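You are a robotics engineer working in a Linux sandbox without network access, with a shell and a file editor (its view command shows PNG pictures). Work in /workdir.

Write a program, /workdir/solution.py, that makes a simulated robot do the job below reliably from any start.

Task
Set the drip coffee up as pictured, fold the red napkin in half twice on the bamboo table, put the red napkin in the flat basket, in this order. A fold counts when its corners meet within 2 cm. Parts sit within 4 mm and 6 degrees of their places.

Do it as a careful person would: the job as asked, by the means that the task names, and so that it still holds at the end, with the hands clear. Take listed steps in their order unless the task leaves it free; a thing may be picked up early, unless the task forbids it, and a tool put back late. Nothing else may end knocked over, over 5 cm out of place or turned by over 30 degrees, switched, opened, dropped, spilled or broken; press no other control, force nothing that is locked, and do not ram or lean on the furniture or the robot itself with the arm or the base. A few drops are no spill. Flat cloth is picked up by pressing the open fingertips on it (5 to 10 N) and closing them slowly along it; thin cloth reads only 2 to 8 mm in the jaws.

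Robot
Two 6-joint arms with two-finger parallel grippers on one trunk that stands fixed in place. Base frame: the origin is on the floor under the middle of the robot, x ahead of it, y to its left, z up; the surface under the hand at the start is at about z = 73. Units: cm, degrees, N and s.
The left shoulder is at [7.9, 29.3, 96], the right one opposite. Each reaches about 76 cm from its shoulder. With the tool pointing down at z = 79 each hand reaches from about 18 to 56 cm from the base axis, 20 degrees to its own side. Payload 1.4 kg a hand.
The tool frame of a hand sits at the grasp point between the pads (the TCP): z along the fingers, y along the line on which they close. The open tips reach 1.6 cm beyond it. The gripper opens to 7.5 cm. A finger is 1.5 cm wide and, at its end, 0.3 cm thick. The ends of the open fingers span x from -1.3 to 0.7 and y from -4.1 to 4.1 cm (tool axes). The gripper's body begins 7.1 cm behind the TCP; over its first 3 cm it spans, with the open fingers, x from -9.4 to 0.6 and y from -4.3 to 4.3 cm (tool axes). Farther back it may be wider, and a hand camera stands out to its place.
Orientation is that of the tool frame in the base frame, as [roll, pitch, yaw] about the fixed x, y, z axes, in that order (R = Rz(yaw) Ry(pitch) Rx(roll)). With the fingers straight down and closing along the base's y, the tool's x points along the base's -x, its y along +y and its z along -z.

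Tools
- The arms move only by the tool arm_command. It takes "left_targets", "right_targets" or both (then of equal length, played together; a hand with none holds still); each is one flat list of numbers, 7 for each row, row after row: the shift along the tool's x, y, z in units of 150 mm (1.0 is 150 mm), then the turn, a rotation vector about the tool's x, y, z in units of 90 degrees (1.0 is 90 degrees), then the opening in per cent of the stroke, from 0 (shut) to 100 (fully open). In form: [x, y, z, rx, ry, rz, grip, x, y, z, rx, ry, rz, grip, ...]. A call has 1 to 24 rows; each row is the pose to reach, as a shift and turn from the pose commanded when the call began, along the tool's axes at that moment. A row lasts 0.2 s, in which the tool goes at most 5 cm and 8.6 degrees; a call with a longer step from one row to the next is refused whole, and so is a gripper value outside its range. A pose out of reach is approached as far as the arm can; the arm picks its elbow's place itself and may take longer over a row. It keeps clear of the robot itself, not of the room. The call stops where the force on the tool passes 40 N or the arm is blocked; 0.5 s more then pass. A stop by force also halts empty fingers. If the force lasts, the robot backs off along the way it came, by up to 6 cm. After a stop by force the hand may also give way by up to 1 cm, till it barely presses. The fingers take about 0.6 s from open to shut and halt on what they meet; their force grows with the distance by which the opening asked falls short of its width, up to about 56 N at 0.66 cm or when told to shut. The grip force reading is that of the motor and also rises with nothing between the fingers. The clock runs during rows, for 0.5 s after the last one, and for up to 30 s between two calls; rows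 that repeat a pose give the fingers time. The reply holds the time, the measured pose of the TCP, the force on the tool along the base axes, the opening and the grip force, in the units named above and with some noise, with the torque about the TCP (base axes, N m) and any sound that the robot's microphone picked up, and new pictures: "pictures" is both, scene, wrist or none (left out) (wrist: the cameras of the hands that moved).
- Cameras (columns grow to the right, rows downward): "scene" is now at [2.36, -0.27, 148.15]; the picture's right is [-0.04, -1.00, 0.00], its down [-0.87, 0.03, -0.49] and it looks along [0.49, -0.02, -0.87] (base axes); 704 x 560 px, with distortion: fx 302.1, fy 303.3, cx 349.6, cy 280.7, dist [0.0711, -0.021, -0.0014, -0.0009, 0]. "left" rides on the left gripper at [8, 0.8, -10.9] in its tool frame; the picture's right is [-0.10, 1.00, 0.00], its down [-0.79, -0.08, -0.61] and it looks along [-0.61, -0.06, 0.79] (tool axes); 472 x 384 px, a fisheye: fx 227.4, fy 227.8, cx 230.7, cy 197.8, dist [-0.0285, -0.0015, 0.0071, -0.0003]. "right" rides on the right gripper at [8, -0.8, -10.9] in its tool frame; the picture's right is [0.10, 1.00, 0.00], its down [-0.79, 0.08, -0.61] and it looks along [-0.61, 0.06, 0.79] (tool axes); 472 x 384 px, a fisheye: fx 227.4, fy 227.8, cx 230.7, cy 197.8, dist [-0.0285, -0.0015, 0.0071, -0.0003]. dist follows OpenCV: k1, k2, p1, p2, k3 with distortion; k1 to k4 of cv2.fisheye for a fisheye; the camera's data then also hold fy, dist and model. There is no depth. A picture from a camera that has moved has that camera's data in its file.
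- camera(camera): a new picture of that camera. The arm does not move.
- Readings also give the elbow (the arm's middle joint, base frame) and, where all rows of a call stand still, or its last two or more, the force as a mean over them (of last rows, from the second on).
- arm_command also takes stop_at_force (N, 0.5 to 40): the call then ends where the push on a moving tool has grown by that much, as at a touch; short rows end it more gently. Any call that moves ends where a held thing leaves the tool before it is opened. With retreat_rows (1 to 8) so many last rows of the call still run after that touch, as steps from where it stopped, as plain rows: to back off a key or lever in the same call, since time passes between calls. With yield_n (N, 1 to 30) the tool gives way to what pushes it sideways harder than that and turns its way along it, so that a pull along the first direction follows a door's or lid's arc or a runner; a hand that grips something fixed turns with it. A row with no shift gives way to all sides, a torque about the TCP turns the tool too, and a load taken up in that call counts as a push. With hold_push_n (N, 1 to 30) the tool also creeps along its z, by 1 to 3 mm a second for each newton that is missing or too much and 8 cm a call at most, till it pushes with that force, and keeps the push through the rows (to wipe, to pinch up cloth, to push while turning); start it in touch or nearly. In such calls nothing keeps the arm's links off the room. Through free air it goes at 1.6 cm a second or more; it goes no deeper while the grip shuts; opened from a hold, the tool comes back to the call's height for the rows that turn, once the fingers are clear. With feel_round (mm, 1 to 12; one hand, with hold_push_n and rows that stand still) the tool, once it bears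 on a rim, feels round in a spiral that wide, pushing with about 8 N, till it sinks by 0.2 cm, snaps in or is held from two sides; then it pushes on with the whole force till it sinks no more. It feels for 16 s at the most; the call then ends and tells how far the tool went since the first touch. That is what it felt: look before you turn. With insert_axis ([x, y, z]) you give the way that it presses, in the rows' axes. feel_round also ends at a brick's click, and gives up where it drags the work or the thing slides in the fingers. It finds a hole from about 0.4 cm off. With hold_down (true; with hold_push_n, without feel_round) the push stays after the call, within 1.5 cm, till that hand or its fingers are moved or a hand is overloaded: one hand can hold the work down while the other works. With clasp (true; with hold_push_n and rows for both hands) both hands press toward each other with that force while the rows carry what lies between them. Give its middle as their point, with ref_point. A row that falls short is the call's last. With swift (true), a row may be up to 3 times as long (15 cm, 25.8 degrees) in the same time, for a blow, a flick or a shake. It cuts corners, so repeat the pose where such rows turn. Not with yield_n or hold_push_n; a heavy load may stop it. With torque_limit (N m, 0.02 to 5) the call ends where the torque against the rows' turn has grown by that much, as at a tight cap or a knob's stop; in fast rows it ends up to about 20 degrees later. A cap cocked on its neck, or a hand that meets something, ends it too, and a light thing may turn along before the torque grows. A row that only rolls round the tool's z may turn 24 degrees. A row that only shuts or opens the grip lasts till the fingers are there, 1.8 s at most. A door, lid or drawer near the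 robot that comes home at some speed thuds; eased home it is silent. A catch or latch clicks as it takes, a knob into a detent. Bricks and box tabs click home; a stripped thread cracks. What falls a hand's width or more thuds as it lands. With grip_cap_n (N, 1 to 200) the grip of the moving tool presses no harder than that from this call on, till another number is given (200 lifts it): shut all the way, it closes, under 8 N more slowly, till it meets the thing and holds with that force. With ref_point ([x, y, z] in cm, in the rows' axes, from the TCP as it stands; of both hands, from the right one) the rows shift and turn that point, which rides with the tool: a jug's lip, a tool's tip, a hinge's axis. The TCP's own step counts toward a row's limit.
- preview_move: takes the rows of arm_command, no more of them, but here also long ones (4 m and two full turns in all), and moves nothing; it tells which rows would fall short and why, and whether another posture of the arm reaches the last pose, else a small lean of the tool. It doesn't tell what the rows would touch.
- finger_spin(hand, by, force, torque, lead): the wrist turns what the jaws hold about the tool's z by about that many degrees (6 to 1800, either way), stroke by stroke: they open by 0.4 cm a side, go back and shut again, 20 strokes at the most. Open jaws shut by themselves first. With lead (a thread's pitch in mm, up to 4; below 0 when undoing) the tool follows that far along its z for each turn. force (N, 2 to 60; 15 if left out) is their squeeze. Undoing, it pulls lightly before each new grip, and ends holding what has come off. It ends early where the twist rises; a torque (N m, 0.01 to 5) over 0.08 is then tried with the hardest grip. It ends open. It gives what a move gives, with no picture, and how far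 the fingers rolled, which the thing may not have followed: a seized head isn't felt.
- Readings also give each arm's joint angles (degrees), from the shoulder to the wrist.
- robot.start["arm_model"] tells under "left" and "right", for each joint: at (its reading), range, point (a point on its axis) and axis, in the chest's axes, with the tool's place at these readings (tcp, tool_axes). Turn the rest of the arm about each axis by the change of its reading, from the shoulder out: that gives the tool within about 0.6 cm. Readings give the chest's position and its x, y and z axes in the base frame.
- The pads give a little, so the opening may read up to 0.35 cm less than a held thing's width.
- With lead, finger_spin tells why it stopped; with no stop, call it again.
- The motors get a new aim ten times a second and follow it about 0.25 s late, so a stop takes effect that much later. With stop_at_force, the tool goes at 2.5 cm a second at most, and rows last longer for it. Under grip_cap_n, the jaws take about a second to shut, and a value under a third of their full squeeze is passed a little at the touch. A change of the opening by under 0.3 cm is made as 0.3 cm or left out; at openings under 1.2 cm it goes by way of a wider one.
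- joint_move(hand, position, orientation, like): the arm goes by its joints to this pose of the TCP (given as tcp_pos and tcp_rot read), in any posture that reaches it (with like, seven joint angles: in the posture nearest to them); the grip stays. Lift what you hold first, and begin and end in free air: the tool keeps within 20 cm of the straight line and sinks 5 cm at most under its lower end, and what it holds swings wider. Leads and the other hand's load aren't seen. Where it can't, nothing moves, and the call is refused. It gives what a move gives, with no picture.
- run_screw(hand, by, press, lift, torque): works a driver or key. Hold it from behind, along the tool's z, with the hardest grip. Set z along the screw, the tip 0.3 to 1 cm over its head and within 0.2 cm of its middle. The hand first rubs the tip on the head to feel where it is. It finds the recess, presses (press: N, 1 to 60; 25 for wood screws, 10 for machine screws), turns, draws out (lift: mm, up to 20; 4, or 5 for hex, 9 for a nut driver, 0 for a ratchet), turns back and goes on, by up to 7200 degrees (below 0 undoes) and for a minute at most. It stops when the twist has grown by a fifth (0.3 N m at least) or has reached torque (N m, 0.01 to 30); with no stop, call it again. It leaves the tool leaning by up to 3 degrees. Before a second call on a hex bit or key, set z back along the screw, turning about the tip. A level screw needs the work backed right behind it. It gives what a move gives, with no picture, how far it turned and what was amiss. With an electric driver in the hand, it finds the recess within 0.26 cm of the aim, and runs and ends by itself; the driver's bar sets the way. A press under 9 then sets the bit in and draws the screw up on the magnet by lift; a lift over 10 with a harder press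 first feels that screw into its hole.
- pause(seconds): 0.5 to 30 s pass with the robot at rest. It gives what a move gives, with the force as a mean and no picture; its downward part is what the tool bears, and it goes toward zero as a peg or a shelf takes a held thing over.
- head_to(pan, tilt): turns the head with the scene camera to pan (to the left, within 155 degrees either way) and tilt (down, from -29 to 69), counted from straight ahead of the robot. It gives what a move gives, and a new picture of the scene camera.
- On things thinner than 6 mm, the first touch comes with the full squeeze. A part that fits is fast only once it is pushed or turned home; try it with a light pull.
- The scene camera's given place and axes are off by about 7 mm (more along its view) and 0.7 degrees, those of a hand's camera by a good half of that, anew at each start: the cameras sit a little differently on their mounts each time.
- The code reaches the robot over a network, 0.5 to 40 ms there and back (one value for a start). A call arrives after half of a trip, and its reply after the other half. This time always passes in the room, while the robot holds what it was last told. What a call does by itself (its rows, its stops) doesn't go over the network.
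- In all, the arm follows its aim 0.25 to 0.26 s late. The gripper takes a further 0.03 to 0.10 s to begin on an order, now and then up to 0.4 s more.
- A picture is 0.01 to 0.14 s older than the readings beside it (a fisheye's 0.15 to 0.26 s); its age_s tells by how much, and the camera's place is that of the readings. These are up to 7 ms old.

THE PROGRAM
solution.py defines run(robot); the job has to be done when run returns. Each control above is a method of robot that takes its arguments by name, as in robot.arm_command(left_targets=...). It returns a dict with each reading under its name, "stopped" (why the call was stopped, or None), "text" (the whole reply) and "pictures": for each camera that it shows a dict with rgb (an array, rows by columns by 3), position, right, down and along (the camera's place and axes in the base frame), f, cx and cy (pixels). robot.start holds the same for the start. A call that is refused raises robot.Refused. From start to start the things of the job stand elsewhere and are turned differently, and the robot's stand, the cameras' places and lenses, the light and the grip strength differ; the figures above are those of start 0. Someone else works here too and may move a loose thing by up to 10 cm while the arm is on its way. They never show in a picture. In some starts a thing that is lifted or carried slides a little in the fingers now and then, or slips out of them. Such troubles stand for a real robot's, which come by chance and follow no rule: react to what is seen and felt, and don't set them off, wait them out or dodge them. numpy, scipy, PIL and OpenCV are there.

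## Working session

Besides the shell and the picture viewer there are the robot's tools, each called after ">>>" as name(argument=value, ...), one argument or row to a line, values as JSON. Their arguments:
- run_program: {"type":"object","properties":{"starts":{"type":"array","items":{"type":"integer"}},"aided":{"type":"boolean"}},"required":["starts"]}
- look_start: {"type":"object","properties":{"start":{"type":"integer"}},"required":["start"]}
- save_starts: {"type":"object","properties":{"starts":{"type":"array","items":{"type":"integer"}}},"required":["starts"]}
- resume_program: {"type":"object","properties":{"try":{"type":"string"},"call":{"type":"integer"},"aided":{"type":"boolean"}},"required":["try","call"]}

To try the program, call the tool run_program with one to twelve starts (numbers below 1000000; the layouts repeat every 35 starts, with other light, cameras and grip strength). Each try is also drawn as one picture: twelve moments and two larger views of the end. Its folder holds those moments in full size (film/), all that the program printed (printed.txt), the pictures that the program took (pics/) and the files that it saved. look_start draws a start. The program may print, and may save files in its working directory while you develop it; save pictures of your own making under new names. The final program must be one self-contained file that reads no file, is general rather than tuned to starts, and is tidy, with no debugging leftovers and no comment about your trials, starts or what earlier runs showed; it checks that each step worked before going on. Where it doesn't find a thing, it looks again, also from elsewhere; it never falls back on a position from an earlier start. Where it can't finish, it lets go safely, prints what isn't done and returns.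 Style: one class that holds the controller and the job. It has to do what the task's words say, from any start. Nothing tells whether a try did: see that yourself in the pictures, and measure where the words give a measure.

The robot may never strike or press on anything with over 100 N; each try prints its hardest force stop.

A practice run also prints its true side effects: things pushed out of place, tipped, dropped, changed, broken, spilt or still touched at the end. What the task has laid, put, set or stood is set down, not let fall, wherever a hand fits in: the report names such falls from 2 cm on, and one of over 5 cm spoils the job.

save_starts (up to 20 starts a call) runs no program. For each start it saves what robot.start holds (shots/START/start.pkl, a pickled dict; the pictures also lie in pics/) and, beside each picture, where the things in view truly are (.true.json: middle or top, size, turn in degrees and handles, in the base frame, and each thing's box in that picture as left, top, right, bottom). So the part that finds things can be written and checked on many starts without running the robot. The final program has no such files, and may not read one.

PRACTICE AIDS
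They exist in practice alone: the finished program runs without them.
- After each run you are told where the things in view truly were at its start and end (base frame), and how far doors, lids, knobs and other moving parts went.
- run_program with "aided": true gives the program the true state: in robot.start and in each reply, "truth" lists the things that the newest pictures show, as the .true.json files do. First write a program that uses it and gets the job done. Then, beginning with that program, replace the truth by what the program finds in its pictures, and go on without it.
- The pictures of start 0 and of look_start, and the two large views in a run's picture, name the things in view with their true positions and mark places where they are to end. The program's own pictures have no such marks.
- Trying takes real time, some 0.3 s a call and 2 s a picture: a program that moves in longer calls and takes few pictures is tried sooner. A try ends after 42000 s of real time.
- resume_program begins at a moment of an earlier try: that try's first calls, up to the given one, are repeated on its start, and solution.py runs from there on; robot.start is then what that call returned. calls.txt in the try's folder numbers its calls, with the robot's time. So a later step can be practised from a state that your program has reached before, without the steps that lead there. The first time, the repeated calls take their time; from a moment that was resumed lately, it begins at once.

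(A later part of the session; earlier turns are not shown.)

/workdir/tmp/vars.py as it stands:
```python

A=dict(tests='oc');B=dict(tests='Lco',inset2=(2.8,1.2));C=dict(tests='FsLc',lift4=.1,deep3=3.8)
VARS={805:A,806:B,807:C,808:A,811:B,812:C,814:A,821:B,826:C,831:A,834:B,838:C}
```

```bash
cd /workdir && cat build.sh && wc -l src/*.py tmp/x2.py tmp/x4.py tmp/vars.py tmp/dbg.py && cat src/70_napkin.py
```

```text
#!/bin/bash
cd /workdir; cat src/[0-9]*.py > tmp/core.py
cp tmp/core.py solution.py; for f in "$@"; do cat tmp/$f.py >> solution.py; done
python3 -c "import ast;ast.parse(open('/workdir/solution.py').read())"
   159 src/10_geom.py
    80 src/20_shapes.py
   233 src/30_vision.py
    88 src/35_search.py
   213 src/40_plan.py
    76 src/45_cloth.py
   348 src/50_class.py
   165 src/60_coffee.py
   326 src/70_napkin.py
    58 src/80_run.py
    48 tmp/x2.py
    22 tmp/x4.py
     3 tmp/vars.py
    55 tmp/dbg.py
  1874 total

    # ------------------------------------------------------------ the napkin

    def find_napkin(self, yaw=0):
        """Looks the table over and finds the napkin; returns its length along yaw and its width."""
        self.survey()
        picture, eye = self.pictures['scene'], self.eye('scene')
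        spots = cloth_spots(picture, eye)
        if len(spots) * PITCH ** 2 < 100:
            raise RuntimeError('not found: napkin')
        self.corners, frame = cloth_corners(spots, yaw)
        self.cloth, self.edge = spots[::7], self.edge or table_edge(picture, eye, frame[1, 3])
        return np.ptp(carry(invert(frame), spots)[:, :2], axis=0)

    def fit_open_napkin(self):
        for quarter in range(4):
            yaw = heading(self.corners[2:].sum(0) - self.corners[:2].sum(0)) + 90 * quarter
            self.put('napkin', flat_frame(self.cloth.mean(0), yaw), [0.5, 0.5, 0.02, 0.1, 0.1, 2])
            if self.see('scene', 'napkin'):
                self.corners = np.roll(carry(self.pose('napkin'), CORNERS), quarter, 0)
                return
        del self.anchor['napkin']

    def spot_corner(self, hand, frame, side, within):
        """The shift that puts a frame on a corner in a hand's last picture, or None. The cloth lies toward x and side."""
        picture, eye = self.pictures[hand], self.eye(hand)
        spots = carry(invert(frame), cloth_spots(picture, eye))[:, :2] * [1, side]
        spots = spots[(abs(spots - 1.5) < within + 2).all(1)]
        if len(spots) < 40:
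            return None
        corner = spots[np.argmin(spots.sum(1))]
        for axis in (0, 1):
            along = spots[abs(spots[:, 1 - axis] - corner[1 - axis] - 1.3) < 0.7]
            corner[axis] = np.quantile(along[:, axis], 0.02) if len(along) else corner[axis]
        found = frame @ shift(corner[0], side * corner[1])
        around = carry(invert(eye) @ found, [[x, side * y, 0] for x, y in itertools.product((-0.9, 0, 1), repeat=2)])
        if abs(corner).max() < within and sample(picture['clear'], project(picture, around)).min() > 0.9:
            return (found - frame)[:3, 3]
        return None

    def spot_edges(self, hand, frame, side, within):
        """Does the same by the edges that meet at the corner, which a finger may hide."""
        spots = carry(invert(frame), cloth_spots(self.pictures[hand], self.eye(hand)))[:, :2] * [1, side]
        corner = np.quantile(spots, 0.01, axis=0) if len(spots) * PITCH ** 2 > 100 else np.full(2, np.inf)
        return frame[:3, :2] @ (corner * [1, side]) if abs(corner).max() < within else None

    def track(self, frames, doubts, side, hem=True):
        """Corrects the hands' frames on their corners; a corner not yet seen moves with the other."""
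        spot = self.spot_corner if hem else self.spot_edges
        steps = {hand: spot(hand, frames[hand], side * SIDE[hand], doubt) for hand, doubt in doubts.items()}
        for (hand, step), other in zip(steps.items(), reversed(steps.values())):
            if step is not None:
                frames[hand], doubts[hand] = shift(*step) @ frames[hand], max(doubts[hand] / 2, 1.5)
            elif other is not None and doubts[hand] > 3:
                frames[hand] = shift(*other) @ frames[hand]
            else:
                doubts[hand] = min(1.5 * doubts[hand], 6)

    def lead(self, *aims, level=(), upright=10, onward=(0, 0, 0), **options):
        """Moves the hands' fingertips through spots, each hand tilted so that it has room there and a step onward."""
        ways = {hand: [] for hand in aims[0]}
        for aim in aims:
            tools, tilts = ease(aim, self.poses(), self.tilts, level, self.tools(), 0, upright, onward)
            self.tilts.update(tilts)
            for hand, way in ways.items():
                way.append(self.reading_for(hand, tools[hand]))
        if not self.glide(ways, **options):
            for hand in ways:
                self.settle(hand)
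            self.glide({hand: way[-1:] for hand, way in ways.items()}, **options)
            if self.reading['stopped'] or max(norm((tools[hand] - self.tool(hand))[:3, 3]) for hand in ways) > 3:
                raise RuntimeError('the arms did not get to where they were sent')
        return tools

    def press(self, ways, gap, share, force):
        """Presses open fingers down and rolls each hand until both bear, the one toward its way the more by a share."""
        rolls, steps = dict.fromkeys(ways, 0.0), dict.fromkeys(ways, 1.2)
        for tries in range(V['levels']):
            rows = {}
            for hand, roll in rolls.items():
                tips = shift(*carry(self.aim[hand], TIPS)) @ turn(2, heading(ways[hand]))
                rows[hand] = [(tips @ turn(1, roll) @ invert(tips) @ self.aim[hand], gap)] * (5 if tries else 10)
            self.play(rows, hold_push_n=force)
            for hand, before in rolls.items():
                miss = share - self.lever(hand, ways[hand]) / (gap / 2)
                steps[hand] *= 0.6 if miss * before < 0 else 1
                rolls[hand] = np.sign(miss) * steps[hand] * (abs(miss) > 0.5)
            self.levelled(ways, gap, rolls)
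            if not any(rolls.values()):
                break
        for hand in (hand for hand, roll in rolls.items() if share and not roll):
            self.learn(lambda x: self.on_table(hand, ways[hand], x), hand)

    def on_table(self, hand, way, x):
        """The misfit of a pressed hand whose finger toward way stands on the cloth, and the other on the table."""
        tool = self.tool(hand, x)
        roll = np.degrees(tool[2, 1]) * np.sign(tool[:3, 1] @ way)
        return np.array([(carry(tool, TIPS)[2] - TABLE - 0.05) / 0.25, (roll - 1.3) / 1.0])

    def lever(self, hand, way):
        """How far toward way from the middle of the fingertips the table bears on them."""
        push = np.array(self.reading[hand + '_force'])
        moment = 100 * np.array(self.reading[hand + '_moment']) - np.cross(self.tool(hand)[:3, :3] @ TIPS, push)
        return moment @ np.cross(way, [0, 0, 1]) / max(push[2], 3)

    def levelled(self, *args):
        pass

    def holds_cloth(self, hand):
        return self.gap[hand] == 0 and 0.07 < self.reading[hand + '_finger_gap'] < 2.0 and not self.load(hand)

    def pinch(self, frames, doubts, facings, gap, deep, layers, upright=10, skew=0):
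        """Gathers cloth between the fingers and lifts it a little. Returns where the inner fingers hold it.

        Each hand has a frame on a corner, with x into the cloth, and a spot deep in that frame for its inner finger.
        The outer one stands on the table and sweeps up the hem. With a skew, both close across the corner.
        """
        def way(hand):
            return (frames[hand] @ turn(2, skew))[:3, 0]

        def aim(hand):
            return carry(frames[hand], [*deep[hand], 0]) - way(hand) * gap / 2, heading(way(hand)) + 90 * facings[hand]

        def over(hand, z):
            (spot, yaw), (swing, lean, _) = aim(hand), self.tilts[hand]
            back = z * np.tan(np.radians(lean)) + 0.012 * lean
            return tips_pose(spot + carry(turn(2, yaw + swing), [-back, 0, z]), yaw + swing, lean, -(1 + 0.8 * layers) * hem * facings[hand])

        def tilt(guesses):
            self.tilts.update(ease({hand: aim(hand) for hand in frames}, self.poses(), guesses, frames, self.tools(), gap, upright)[1])

        height, hem = 0.5 * layers - 0.3, not skew
        tilt(None)
        for hand in frames:
            self.travel(hand, over(hand, 9), gap=gap, look=True)
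        for z in (height + 4, height + 1):
            self.track(frames, doubts, 1, layers < 4)
            tilt(self.tilts)
            self.glide({hand: [self.reading_for(hand, over(hand, z))] for hand in frames}, speed=2.0, look=True)
        self.anchor.pop('napkin', None)
        self.track(frames, doubts, 1, layers < 4)
        if max(doubts.values()) >= 6:
            raise RuntimeError("the napkin's corner is not where it was")
        for hand, _ in itertools.product(frames, range(2)):
            if norm((over(hand, height + 0.7) - self.tool(hand))[:2, 3]) > 0.2:
                self.nudge(hand, over(hand, height + 0.7))
        held = {hand: deep[hand] + (carry(self.tool(hand), TIPS) - carry(over(hand, height + 0.7), TIPS)) @ frame[:3, :2]
                for hand, frame in frames.items()}
        self.press({hand: way(hand) for hand in frames}, gap, V['share'] * hem, V['force'])
        self.pressed(frames, held, deep, V['force'])
        for _ in range(4):
            gaps = {hand: self.reading[hand + '_finger_gap'] for hand in frames}
            shares = [*np.linspace(1, 0, int(max(gaps.values()) / 0.35) + 2)[1:], 0, 0]
            if self.play({hand: [gathering(self.aim[hand], way(hand), gaps[hand], gaps[hand] * share, V['thick'] * (layers - 1) * hem, V['follow'] * hem)
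                                 for share in shares] for hand in frames}, look=True, hold_push_n=V['force']):
                break
        self.rise(frames, 3, 0)
        if not all(map(self.holds_cloth, frames)):
            raise RuntimeError('the fingers did not catch the napkin')
        return held

    def pressed(self, frames, held, deep, force):
        self.play({hand: [(self.aim[hand], self.gap[hand])] for hand in frames}, look=True, hold_push_n=force)

    def near_corners(self):
        """A frame in the middle of the near side with x along the napkin, and like frames on that side's ends."""
        yaw = heading(self.corners[2:].sum(0) - self.corners[:2].sum(0))
        return flat_frame(self.corners[:2].mean(0), yaw), {hand: flat_frame(corner, yaw) for hand, corner in zip(SIDE, self.corners)}

    def align(self, tools):
        for (hand, goal), _ in itertools.product(tools.items(), range(2)):
            if abs(goal - self.tool(hand))[:3, 3].max() > 0.25:
                self.nudge(hand, goal)

    def slacken(self, frames):
        """Shifts the hands' frames toward each other, by more than the taut cloth holds the hands back."""
        way = turn(2, heading(carry(self.tool('left'), TIPS) - carry(self.tool('right'), TIPS)))[:3, 0]
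        pull = np.mean([side * way @ (self.read(hand) - self.aim[hand])[:3, 3] for hand, side in SIDE.items()])
        for hand, side in SIDE.items():
            frames[hand] = shift(*side * way * (pull + V['slack']) * (pull > 0.15)) @ frames[hand]

    def open_toward(self, hands, move, opening):
        """Opens the fingers while the hands make a small move."""
        shares = [*np.linspace(0, 1, int(4 + norm(move)) + 1)[1:], 1]
        if not self.play({hand: [(shift(*move * share) @ self.aim[hand], opening * share) for share in shares] for hand in hands}, look=True):
            self.play({hand: [(self.aim[hand], opening)] * 3 for hand in hands}, look=True)

    def rise(self, hands, height, gap=None):
        self.glide({hand: [shift(z=height) @ self.aim[hand]] for hand in hands}, gap=gap, speed=1.5, look=True)
        for hand in hands:
            self.settle(hand)

    def touch(self, aims, onward, gap=0.0, roll=0.0):
        """Presses fingertips on the cloth at spots, the hands leaning as little as lets them move onward."""
        ends = {hand: (spot + onward, yaw) for hand, (spot, yaw) in aims.items()}
        self.tilts.update(ease(ends, self.poses(), None, aims, self.tools(), 3, V['lean4'])[1])
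        for z in (6, 2.2):
            poses = {}
            for hand, (spot, yaw) in aims.items():
                swing, lean, _ = self.tilts[hand]
                poses[hand] = tips_pose(spot + carry(turn(2, yaw + swing), [-z * np.tan(np.radians(lean)), 0, z]), yaw + swing, lean, roll)
            self.glide({hand: [self.reading_for(hand, pose)] for hand, pose in poses.items()}, gap=gap, speed=2.0, look=z < 3)
        self.align(poses)
        self.play({hand: [(self.aim[hand], gap)] * 10 for hand in aims}, look=True, hold_push_n=V['force2'])

    def smooth(self, hand, corner, inset):
        """Strokes a creased hem flat toward a corner, a frame with x into the cloth.

        One finger holds the cloth down while the other, a little higher, opens over the hem.
        """
        way, start, lift = corner[:3, 0], V['gap4'], V['lift4']
        spot = carry(corner, [V['behind'] - start / 2, inset, 0])
        self.touch({hand: (spot, heading(way) + 90)}, -3 * way, start, np.degrees(lift / (start + 0.3)))
        gaps = np.minimum(np.arange(start + 0.4, V['behind'] + V['past'] + 0.8, 0.4), V['behind'] + V['past'])
        self.play({hand: [gathering(self.aim[hand], way, start, gap, -lift, V['follow4']) for gap in gaps]}, look=True, hold_push_n=V['force2'])

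    def slide(self, aims, way):
        """Presses shut fingers on the napkin and draws it over the table."""
        self.touch(aims, way)
        self.glide({hand: [shift(*way) @ self.aim[hand]] for hand in aims}, speed=0.8, hold_push_n=V['force2'])
        self.rise(aims, 8)
        self.corners += way

    def draw_back(self):
        """Slides the open napkin away from the table's edge and the trunk until there is room to pinch its near hem."""
        start, facings = self.near_corners()[0], {'left': -0.5, 'right': 0.5}
        way = start[:3, 0] * (max(self.edge + V['room1'], V['near1']) - self.corners[:2, 0].min())
        if way[0] > 1.5:
            self.anchor.pop('napkin', None)
            for hand, (spot, yaw) in line_aims(start, 11, 12, 26, facings).items():
                self.travel(hand, tips_pose(spot, yaw, 10), gap=0)
            self.slide(line_aims(start, 13, 0, 22, facings), way)

    def first_fold(self):
        """Lifts the napkin by its near corners, lays its lower half down and the upper half back on it."""
        def aims(frame, x, z):
            return line_aims(frame, x, z, width, facings)

        def over(x, z):
            return {hand: (carry(frame, [V['hold1'][hand == 'right'] + x, held[hand][1] + V['bias1'][hand == 'right'], z]), heading(site[:2, 0]) + 90) for hand, frame in ends.items()}

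        self.fit_open_napkin()
        self.draw_back()
        facings, site = {'left': 1, 'right': 1}, strip_site(self.poses(), self.edge, self.corners[:, 1].max())
        start, frames = self.near_corners()
        lean = ease(line_aims(site, 4, 3, 27.5, facings), self.poses(), None, SIDE)[1]['left'][1]
        held = self.pinch(frames, dict.fromkeys(SIDE, 4), facings, V['gap1'],
                          {hand: (V['deep1'], SIDE[hand] * inset) for hand, inset in zip(SIDE, V['inset1'])}, 1, np.clip(lean - 5, 10, V['up1']))
        width, hang = norm(self.corners[0] - self.corners[1]) + held['left'][1] - held['right'][1], SQUARE - 2.6
        self.lead(aims(start, 4, 6), aims(start, 7, 17), aims(start, 9, hang + 2), speed=2.0, look=True)
        self.lead(*(aims(blend(start @ shift(9), site @ shift(-2), share), 0, hang + 2) for share in (0.25, 0.5, 0.75, 1)), speed=2.0, look=True)
        self.lead(aims(site, 3.5, hang - 3), aims(site, 10, hang - 10), aims(site, 17, hang - 17), speed=1.5, look=True)
        ends = {hand: site @ shift(y=-SIDE[hand] * SQUARE / 2) for hand in SIDE}
        doubts = dict.fromkeys(SIDE, 6)
        for x, z in (*V['way1'], (0, V['low1'])):
            self.track(ends, doubts, 1)
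            self.lead(over(x, z), level=SIDE if z < 5 else (), speed=1.5, look=True)
        self.slacken(ends)
        self.align(self.lead(over(0, V['low1']), level=SIDE, speed=1.0))
        self.open_toward(SIDE, -site[:3, 0] * V['fore1'], V['open1'])
        self.retire(SIDE, 6, ['left'])
        self.smooth('right', ends['right'], V['inset5'])
        self.retire(['right'], 8)

    def second_fold(self):
        """Lifts the strip's near end over to its far end, and smooths the pinched hem down."""
        def over(x, z, hands=SIDE):
            return {hand: (carry(ends[hand], [held[hand][0] - x, span * (hand == 'right') - held['left'][1] - V['out2'], z]),
                           heading(start[:2, 0]) + 90 * facings[hand]) for hand in hands}

        facings, held, tips = {'left': -1, 'right': 1}, {}, {}
        start, frames = self.near_corners()
        for hand, inset in zip(SIDE, V['inset2']):
            held |= self.pinch({hand: frames[hand]}, {hand: 5}, facings, V['gap2'], {hand: (V['deep2'], SIDE[hand] * inset)}, 2, V['up2'])
            tips[hand] = carry(self.tool(hand), TIPS)
            if hand == 'left':
                self.go(hand, tips_pose([*tips[hand][:2], TABLE + V['wait2']], heading(start[:2, 0]) - 90, V['lean2']), speed=2.0)
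        span = (tips['left'] - tips['right']) @ start[:3, 1] - V['loose2']
        back = max(self.corners[2:, 0].mean() - max(V['far'], self.edge + 18), 0)
        ends = dict.fromkeys(SIDE, flat_frame(self.corners[3] - back * start[:3, 0], heading(start[:2, 0]) + 180))
        self.lead(over(-20.5, 6), over(-17.5, 10), over(-11, 11), speed=1.5, look=True)
        doubts, style = {'left': 7}, dict(level=['left'], upright=V['up3'], onward=start[:3, 0] * V['fore2'])
        for x, z in (*V['way2'], (V['over2'], V['low2'])):
            self.track(ends, doubts, -1)
            ends['right'] = ends['left']
            self.lead(over(x, z), **style, speed=1.5, look=True)
        self.slacken(ends)
        for hand in ('right', 'left'):
            self.align(self.lead(over(V['over2'], V['low2'], [hand]), **style, speed=1.5, look=True))
            self.open_toward([hand], style['onward'], V['open2'])
            self.retire([hand], 7, {hand} - {'left'})
        self.smooth('left', ends['left'], V['inset4'])
        self.retire(['left'], 8)

    def fold(self):
        """Folds the napkin until its outline is that of four layers."""
        for _ in range(3):
            length, width = self.find_napkin()
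            if max(length, width) < 21:
                return
            if length < 26 or 21 < width < 26:
                break
            (self.first_fold if width > 21 else self.second_fold)()
        raise RuntimeError('the napkin does not lie fit for folding')

    def retire(self, hands, height, leaving=None):
        """Takes hands up off the cloth, and then those that are leaving toward their own sides."""
        self.rise(hands, height)
        aims = {}
        for hand in hands if leaving is None else leaving:
            spot, yaw = carry(self.tool(hand), TIPS), heading(-self.tool(hand)[:2, 0])
            aims[hand] = np.array([0.45 * spot[0] + 18, spot[1] - 11 * SIDE[hand], TABLE + 17]), 0.6 * yaw
        if aims:
            self.lead(aims)

    def share_in_basket(self):
        self.find_napkin(10)
        return np.mean(abs(carry(invert(self.pose('basket')), self.cloth)[:, :2]).max(1) < 11)

    def stow(self):
        if self.share_in_basket() < 0.1:
            self.slide_napkin()
            self.draw_into_basket()
        if self.share_in_basket() < 0.9:
            raise RuntimeError('the napkin does not lie in the basket')
```

```bash
cd /workdir && cat src/45_cloth.py src/80_run.py tmp/x2.py tmp/x4.py tmp/vars.py tmp/dbg.py
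```

```text
# ---------------------------------------------------------------- how the hands hold cloth

SQUARE = 30.3


def strains(hand, pose, gap, poses):
    """What speaks against a pose: joint limits, reach and nearby things."""
    farther = shift(*2.5 * outward(hand, pose[:3, 3])) @ pose
    short = norm((links(hand, joints(hand, farther))[-1] - farther)[:3, 3])
    room = min(clearance([pose], gap, poses, ('table', 'basket')),
               clearance([shift(z=z) @ pose for z in (0, 2, 4, 6)], gap, {name: poses[name] for name in STACKING}) - 0.5)
    return np.array([max(6 - leeway(hand, pose), 0) / 2.2 + 2 * short, 1.7 * max(1.5 - room, 0)])


def ease(aims, poses, guesses=None, level=(), fixed=None, gap=0.0, upright=10, onward=(0, 0, 0)):
    """For each hand's spot and yaw, the tool's pose with the least swing, lean and roll that reach it with ease.

    Also returns these tilts. The hands in level keep both fingertips equally high. fixed holds the pose of a hand that stays.
    """
    def unpack(values):
        tilts = {hand: tilt * [1, 1, hand not in level] for hand, tilt in zip(aims, values.reshape(-1, 3))}
        return {hand: tips_pose(spot, yaw + tilts[hand][0], *tilts[hand][1:]) for hand, (spot, yaw) in aims.items()}, tilts

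    def faults(values):
        tools, tilts = unpack(values)
        both = {**(fixed or {}), **tools}
        parts = [[1.7 * max(margin - room_between(both), 0) if len(both) > 1 else 0]]
        for hand, tilt in tilts.items():
            parts += [(tilt - [0, upright, 0]) / ([15, 10, 1] if hand in level else [30, 40, 30]), strains(hand, shift(*onward) @ tools[hand], gap, poses)]
        return np.concatenate(parts)

    margin = 1.8 + 0.15 * max(np.ptp([spot for spot, _ in aims.values()], axis=0).max() - 14, 0)
    starts = [np.ravel([(guesses or {}).get(hand, (0, upright, 0)) for hand in aims]), np.tile([0, 30, 0], len(aims))]
    fits = [least_squares(faults, start + 0.1, x_scale=10, ftol=0.01, max_nfev=15) for start in starts]
    return unpack(min(fits, key=lambda fit: fit.cost).x)


def gathering(pose, way, start, gap, step, follow):
    """The pose and gap of a hand that has gone from one gap to another on cloth that lies toward way.

    It follows by a share of the change, so that the inner finger stays, and rolls to keep the outer one a step lower.
    """
    pivot = shift(*carry(pose, TIPS) + way * gap / 2) @ turn(2, heading(way))
    roll = np.degrees(step / max(start + 0.3, 1.5) - step / max(gap + 0.3, 1.5))
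    return shift(*way * (start - gap) * follow) @ pivot @ turn(1, roll) @ invert(pivot) @ pose, gap


def flat_frame(point, yaw):
    return shift(*point[:2], TABLE) @ turn(2, yaw)


def line_aims(frame, x, z, width, facings):
    """Each hand's spot and yaw for holding the ends of a line, x ahead of its frame and z over it."""
    return {hand: (carry(frame, [x, -SIDE[hand] * width / 2, z]), heading(frame[:2, 0]) + 90 * facing)
            for hand, facing in facings.items()}


def strip_site(poses, edge, limit):
    """Where the first fold's open side is laid, no farther left than limit: a frame with x toward the fold.

    The strip points at the robot, keeps off the other things, and lets the hands finish both folds within easy reach.
    """
    area = np.array([[x, y, 0, 2.5] for x in np.linspace(0, 19, 5) for y in np.linspace(-15, 15, 7)])
    sites = []
    for slant, y in itertools.product(range(10, 31, 4), range(-10, 36)):
        site = flat_frame([0, y], slant - 90)
        site = shift(max(edge + V['margin'], 26) - carry(site, area[:, :3])[:, 0].min()) @ site
        balls = np.column_stack([carry(site, area[:, :3]), area[:, 3]])
        room = min(distance(balls, name, pose) for name, pose in poses.items() if name in RINGS)
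        reaches = [norm(carry(site, spot)[:2] - [6, -30 * SIDE[hand]])
                   for hand, spot in (('left', [4.5, 14, 0]), ('right', [28, 0, 0]), ('right', [3.5, -14, 0]))]
        sites.append((np.sum(np.maximum(np.subtract(reaches, [56, 48, 50]), 0) ** 2) / 10 + slant / 10 + abs(y - 10) / 50
                      + 10 * max(-room, 0) + 5 * max(balls[:, 1].max() - limit, 0), len(sites), site))
    return min(sites)[2]

    # ------------------------------------------------------------ the whole job

    def release(self):
        """Sets down what the hands hold, and lets go."""
        pinching = [hand for hand in SIDE if self.holds_cloth(hand)]
        if pinching:
            for hand in pinching:
                self.settle(hand)
            drop = min(clearance([self.tool(hand)], 0, self.poses()) for hand in pinching) - 2
            self.glide({hand: [shift(z=-max(drop, 0)) @ self.aim[hand]] for hand in pinching}, speed=1.5)
        for hand in SIDE:
            if self.load(hand):
                name = self.load(hand)[0]
                self.go(hand, shift(z=STACKING[name][2] + 1.5) @ self.tool(hand), speed=1.0)
                self.stand(name, hand, *self.origin)
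            elif self.gap[hand] == 0:
                self.fingers(hand, min(self.reading[hand + '_finger_gap'] + 2, STROKE))
                self.withdraw(hand, 3)

    def attempt(self, step, *arguments):
        """Does a step of the job; after a trouble it lets go, looks and tries again. Tells whether it is done."""
        for tries in range(6):
            try:
                if tries:
                    self.release()
                    self.survey()
                step(*arguments)
                return True
            except (RuntimeError, self.robot.Refused) as trouble:
                print(trouble)
        return False

    def begin(self):
        self.find_napkin()
        self.fixtures['card'] = shift(*self.pose('server')[:3, 3]) @ CARD

    def finish(self):
        self.release()
        for hand in sorted(SIDE, key=lambda hand: self.read(hand)[0, 3]):
            self.park(hand)

    def run(self):
        for hand in SIDE:
            self.see_fingers(hand, self.robot.start['pictures'][hand])
        steps = [('finding the things', self.begin), ('making room', self.make_room),
                 *((f'setting up the {name}', self.place, name) for name in STACKING),
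                 ('folding the napkin', self.fold), ('putting the napkin in the basket', self.stow)]
        while steps and self.attempt(*steps[0][1:]):
            del steps[0]
        for _ in range(2):
            with contextlib.suppress(RuntimeError, self.robot.Refused):
                self.finish()
        print('Not done: ' + ', '.join(words for words, *_ in steps) if steps else 'Done.')


def run(robot):
    Job(robot).run()

import os
K=os.getcwd().split('start')[-1]
V=dict(levels=8,slack=.25,force=8,force2=6,share=.2,follow=.4,margin=3.7,room1=3,near1=27,gap1=5,deep1=3.5,up1=24,way1=((8,6.5),(3,3.2)),hold1=(3.6,3.6),inset1=(1.4,1.2),bias1=(-.4,.35),low1=2,thick=.15,open1=3,fore1=.9,inset5=2.0,up2=13,up3=22,wait2=1.3,lean2=44,out2=0,loose2=.3,gap2=5,deep2=3.3,inset2=(2.0,1.2),far=47,over2=-.4,low2=1.6,way2=((-7,6.5),(-3,2.6)),open2=3,fore2=3.2,behind=6.9,past=.5,gap4=1.3,lift4=.2,follow4=.55,inset4=1.0,lean4=4,deep3=3,gap3=7.4,tests='',coffee=0,cap=840)
V.update(VARS.get(int(K.split('_')[0]),{}))
def tc(s): return np.array(s.truth['red napkin']['own_corners'])
_obs=Dbg.observe
def obs(s,c,p):
    r=_obs(s,c,p)
    if 'red napkin' in s.truth and 'tea' in s.placed:
        C=tc(s);s.P('    NAP',s.nobs-1,c[0],*(C-[0,0,73]),s.truth['red napkin'].get('lies_open'))
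    return r
Dbg.observe=obs
def spot(s,hand,frame,side,within):
    f=Job.spot_corner(s,hand,frame,side,within);s.P('    hem',hand[0],within,'from',frame[:2,3],'by',f);return f
Dbg.spot_corner=spot
def pressed(s,frames,held,deep,force):
    Job.pressed(s,frames,held,deep,force)
    for h,f in frames.items():
        t=invert(f)@s.tool(h);s.P('@ pressed',h[0],'obs',s.nobs-1,'miss',held[h]-deep[h],'z %.2f'%carry(t,TIPS)[2],'roll %.1f'%(np.degrees(t[2,1])*np.sign(t[0,1])),s.tilts.get(h))
Dbg.pressed=pressed
Dbg.levelled=lambda s,w,g,r:s.P('@ level',*['%s %.2f F%.0f>%.1f'%(h[0],s.lever(h,w[h])/g*2,s.reading[h+'_force'][2],r[h]) for h in r])
_att=Job.attempt
def att(s,step,*a):
    if step.__name__=='begin': s.P(VARS.get(int(K.split('_')[0])))
    if not V['coffee'] and step.__name__ in('place','make_room'):
        if a: s.placed.append(a[0]);s.put(a[0],seat(a[0],s.poses()),[0]*6)
        return True
    if step.__name__=='stow' and V.get('once',1):
        try: step();return True
        except RuntimeError as e: s.P('>>',e);s.release();s.survey();return False
    r=_att(s,step,*a)
    if not r: s.P('FAILED',step.__name__,*a)
    if a==('tea',): s.P('COFFEE DONE at call',s.n);pickle.dump(s.state(),open('coffee.pkl','wb'))
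    if not r and step.__name__ in('place','make_room'):
        with contextlib.suppress(RuntimeError): s.release()
        if a: s.placed.append(a[0]);s.missed.discard(a[0])
        return True
    return r
Dbg.attempt=att
_note=Dbg.note
def note(s,r):
    _note(s,r)
    if r['clock']>(V['cap'] if V['coffee'] else 330): raise KeyboardInterrupt('cap')
Dbg.note=note
if not V['coffee']:
    def see(s,c,name): return None if name in s.placed else _see(s,c,name)
    _see=Dbg.see;Dbg.see=see

# carry tests on the free table
def trial(s,kind,hand='left'):
    h=heading(s.corners[2:].sum(0)-s.corners[:2].sum(0));gap=V['gap3'];c=V['deep3']/2**.5;e=gap/2/2**.5
    if kind=='o': F,deep,skew,facing,out=flat_frame(s.corners[3],h-90),(c+e,-c+e),45,1,h+45
    if kind=='c': F,deep,skew,facing,out=flat_frame(s.corners[1],h+90),(c+e,-c+e),45,-1,h-135
    if kind=='s': F,deep,skew,facing,out,gap=flat_frame(s.corners[0],h),(V['deep5'],-V['inset6']),0,-1,h+180,V['deep5']+1.7
    s.P('@ TEST',kind);s.pinch({hand:F},{hand:5},{hand:facing},gap,{hand:deep},4,10,skew)
    p=carry(s.tool(hand),TIPS)*[1,1,0]+[0,0,TABLE];d=turn(2,out)[:3,0];yaw=heading(-s.tool(hand)[:2,0])
    s.lead({hand:(p+2*d+[0,0,3.5],yaw)},{hand:(p+6*d+[0,0,6],yaw)},speed=1.5,look=True)
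    s.lead({hand:(p+11*d+[0,0,1.8],yaw)},level=[hand],speed=1.5,look=True)
    s.open_toward([hand],np.zeros(3),4.0);s.rise([hand],7);s.find_napkin(h)
def push(s,way):
    s.P('@ TEST slide');m=s.corners.mean(0)+3*np.array(way)/norm(way);m[2]=TABLE
    s.travel('left',tips_pose(m+[0,0,10],0,8),gap=0);s.slide({'left':(m,0)},np.array(way,float))
def stow(s):
    for k in V['tests']:
        if k=='L': push(s,[5,8,0])
        elif k=='F': push(s,[8,0,0])
        else: trial(s,k)
Job.stow=stow;Job.trial=trial
V.setdefault('deep5',3.5);V.setdefault('inset6',6)

A=dict(tests='oc');B=dict(tests='Lco',inset2=(2.8,1.2));C=dict(tests='FsLc',lift4=.1,deep3=3.8)
VARS={805:A,806:B,807:C,808:A,811:B,812:C,814:A,821:B,826:C,831:A,834:B,838:C}


# ======== DEBUG WRAPPER (development only)
import pickle, time, sys, traceback, copy
np.set_printoptions(precision=2, suppress=True, linewidth=220)
NM = {'server': 'coffee server', 'basket': 'flat basket', 'phin': 'phin cup', 'tea': 'small tea cup', 'pot': 'milk pot', 'lid': 'phin lid', 'press': 'phin press', 'tumbler': 'small tumbler'}
_fit = fit_edges
SHARES = []
def fit_edges(*a):
    r = _fit(*a); SHARES.append(r[1]); return r
class Dbg(Job):
    def __init__(s, robot):
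        s.f = open('out.txt', 'w'); s.pk = open('log.pkl', 'wb'); s.truth = {}; s.n = 0; s.nobs = 0; s.t0 = time.time()
        Job.__init__(s, robot); s.take_truth(robot.start)
    def P(s, *a): print(*a, file=s.f, flush=True)
    def take_truth(s, r):
        for t in r.get('truth') or []: s.truth[t['name']] = t
    def where(s): return '>'.join(f.name for f in traceback.extract_stack() if f.name in Job.__dict__ and f.name not in ('run', 'note', 'play', 'glide', 'attempt', 'place', 'step', 'observe', 'go', 'fold', 'stow', 'glance'))[-60:]
    def state(s): return copy.deepcopy({k: v for k, v in s.__dict__.items() if k not in ('robot', 'f', 'pk', 'pictures', 'reading')} | {'reading': {k: v for k, v in s.reading.items() if k not in ('pictures', 'text')}})
    def note(s, r):
        s.n += 1; s.take_truth(r); Job.note(s, r)
    def play(s, rows, look=False, **o):
        try: return Job.play(s, rows, look, **o)
        finally: s.report(rows)
    def report(s, rows):
        r = s.reading
        for h in rows:
            s.P('#%d t%.0f w%.0f' % (s.n, r['clock'], time.time() - s.t0), s.where(), h[0], len(rows[h]), s.tool(h)[:3, 3], 'lag', (s.read(h) - s.aim[h])[:3, 3], 'F', r[h + '_force'], 'gap', r[h + '_finger_gap'], r[h + '_finger_force'], (r['stopped'] or ''.join(str(v) for k, v in r.items() if 'out of reach' in k))[:90])
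    def see(s, c, name):
        k = len(SHARES); r = Job.see(s, c, name)
        if SHARES[k:]: s.line += ' %s%s%s' % (name[:3], {True: ':', False: '!', None: '?'}[r], '/'.join('%d' % (100 * v) for v in SHARES[k:]))
        return r
    def observe(s, c, p):
        pickle.dump(dict(i=s.nobs, n=s.n, where=s.where(), cam=c, pic={k: v for k, v in p.items() if k != 'rgb'}, png=cv2.imencode('.png', p['rgb'])[1], state=s.state()), s.pk); s.pk.flush()
        s.line = ''; r = Job.observe(s, c, p); extra = ''
        for name in STACKING:
            if name in s.anchor and name not in s.placed and all(n in s.anchor for n in supports(name)):
                d = s.pose(name)[:3, 3] - seat(name, s.poses())[:3, 3]; extra = ' | %s off %s tilt %.1f' % (name, d, s.off_seat(name)[2])
                sup = STACKING[name][0]
                if NM[name] in s.truth and NM[sup] in s.truth:
                    def mid(n): return carry(s.pose(n), [0, 0, {'server': .95}.get(n) or max(b[2] for b in BODIES[n]) / 2])
                    extra += ' ERR %s ttilt %s' % (mid(name) - mid(sup) - np.subtract(s.truth[NM[name]]['centre'], s.truth[NM[sup]]['centre']), s.truth[NM[name]].get('tilt'))
                break
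        s.P('  obs%d' % s.nobs, c[0], s.line, extra); s.nobs += 1
        return r
def run(robot):
    j = Dbg(robot); import builtins
    def pr(*a, **k):
        if 'file' not in k: j.P('>>', *a)
        else: builtins.print(*a, **k)
    globals()['print'] = pr
    try: j.run()
    except (Exception, KeyboardInterrupt):
        j.P(traceback.format_exc()); print(traceback.format_exc()[-100:])
    j.P('END', j.n, time.process_time())
```

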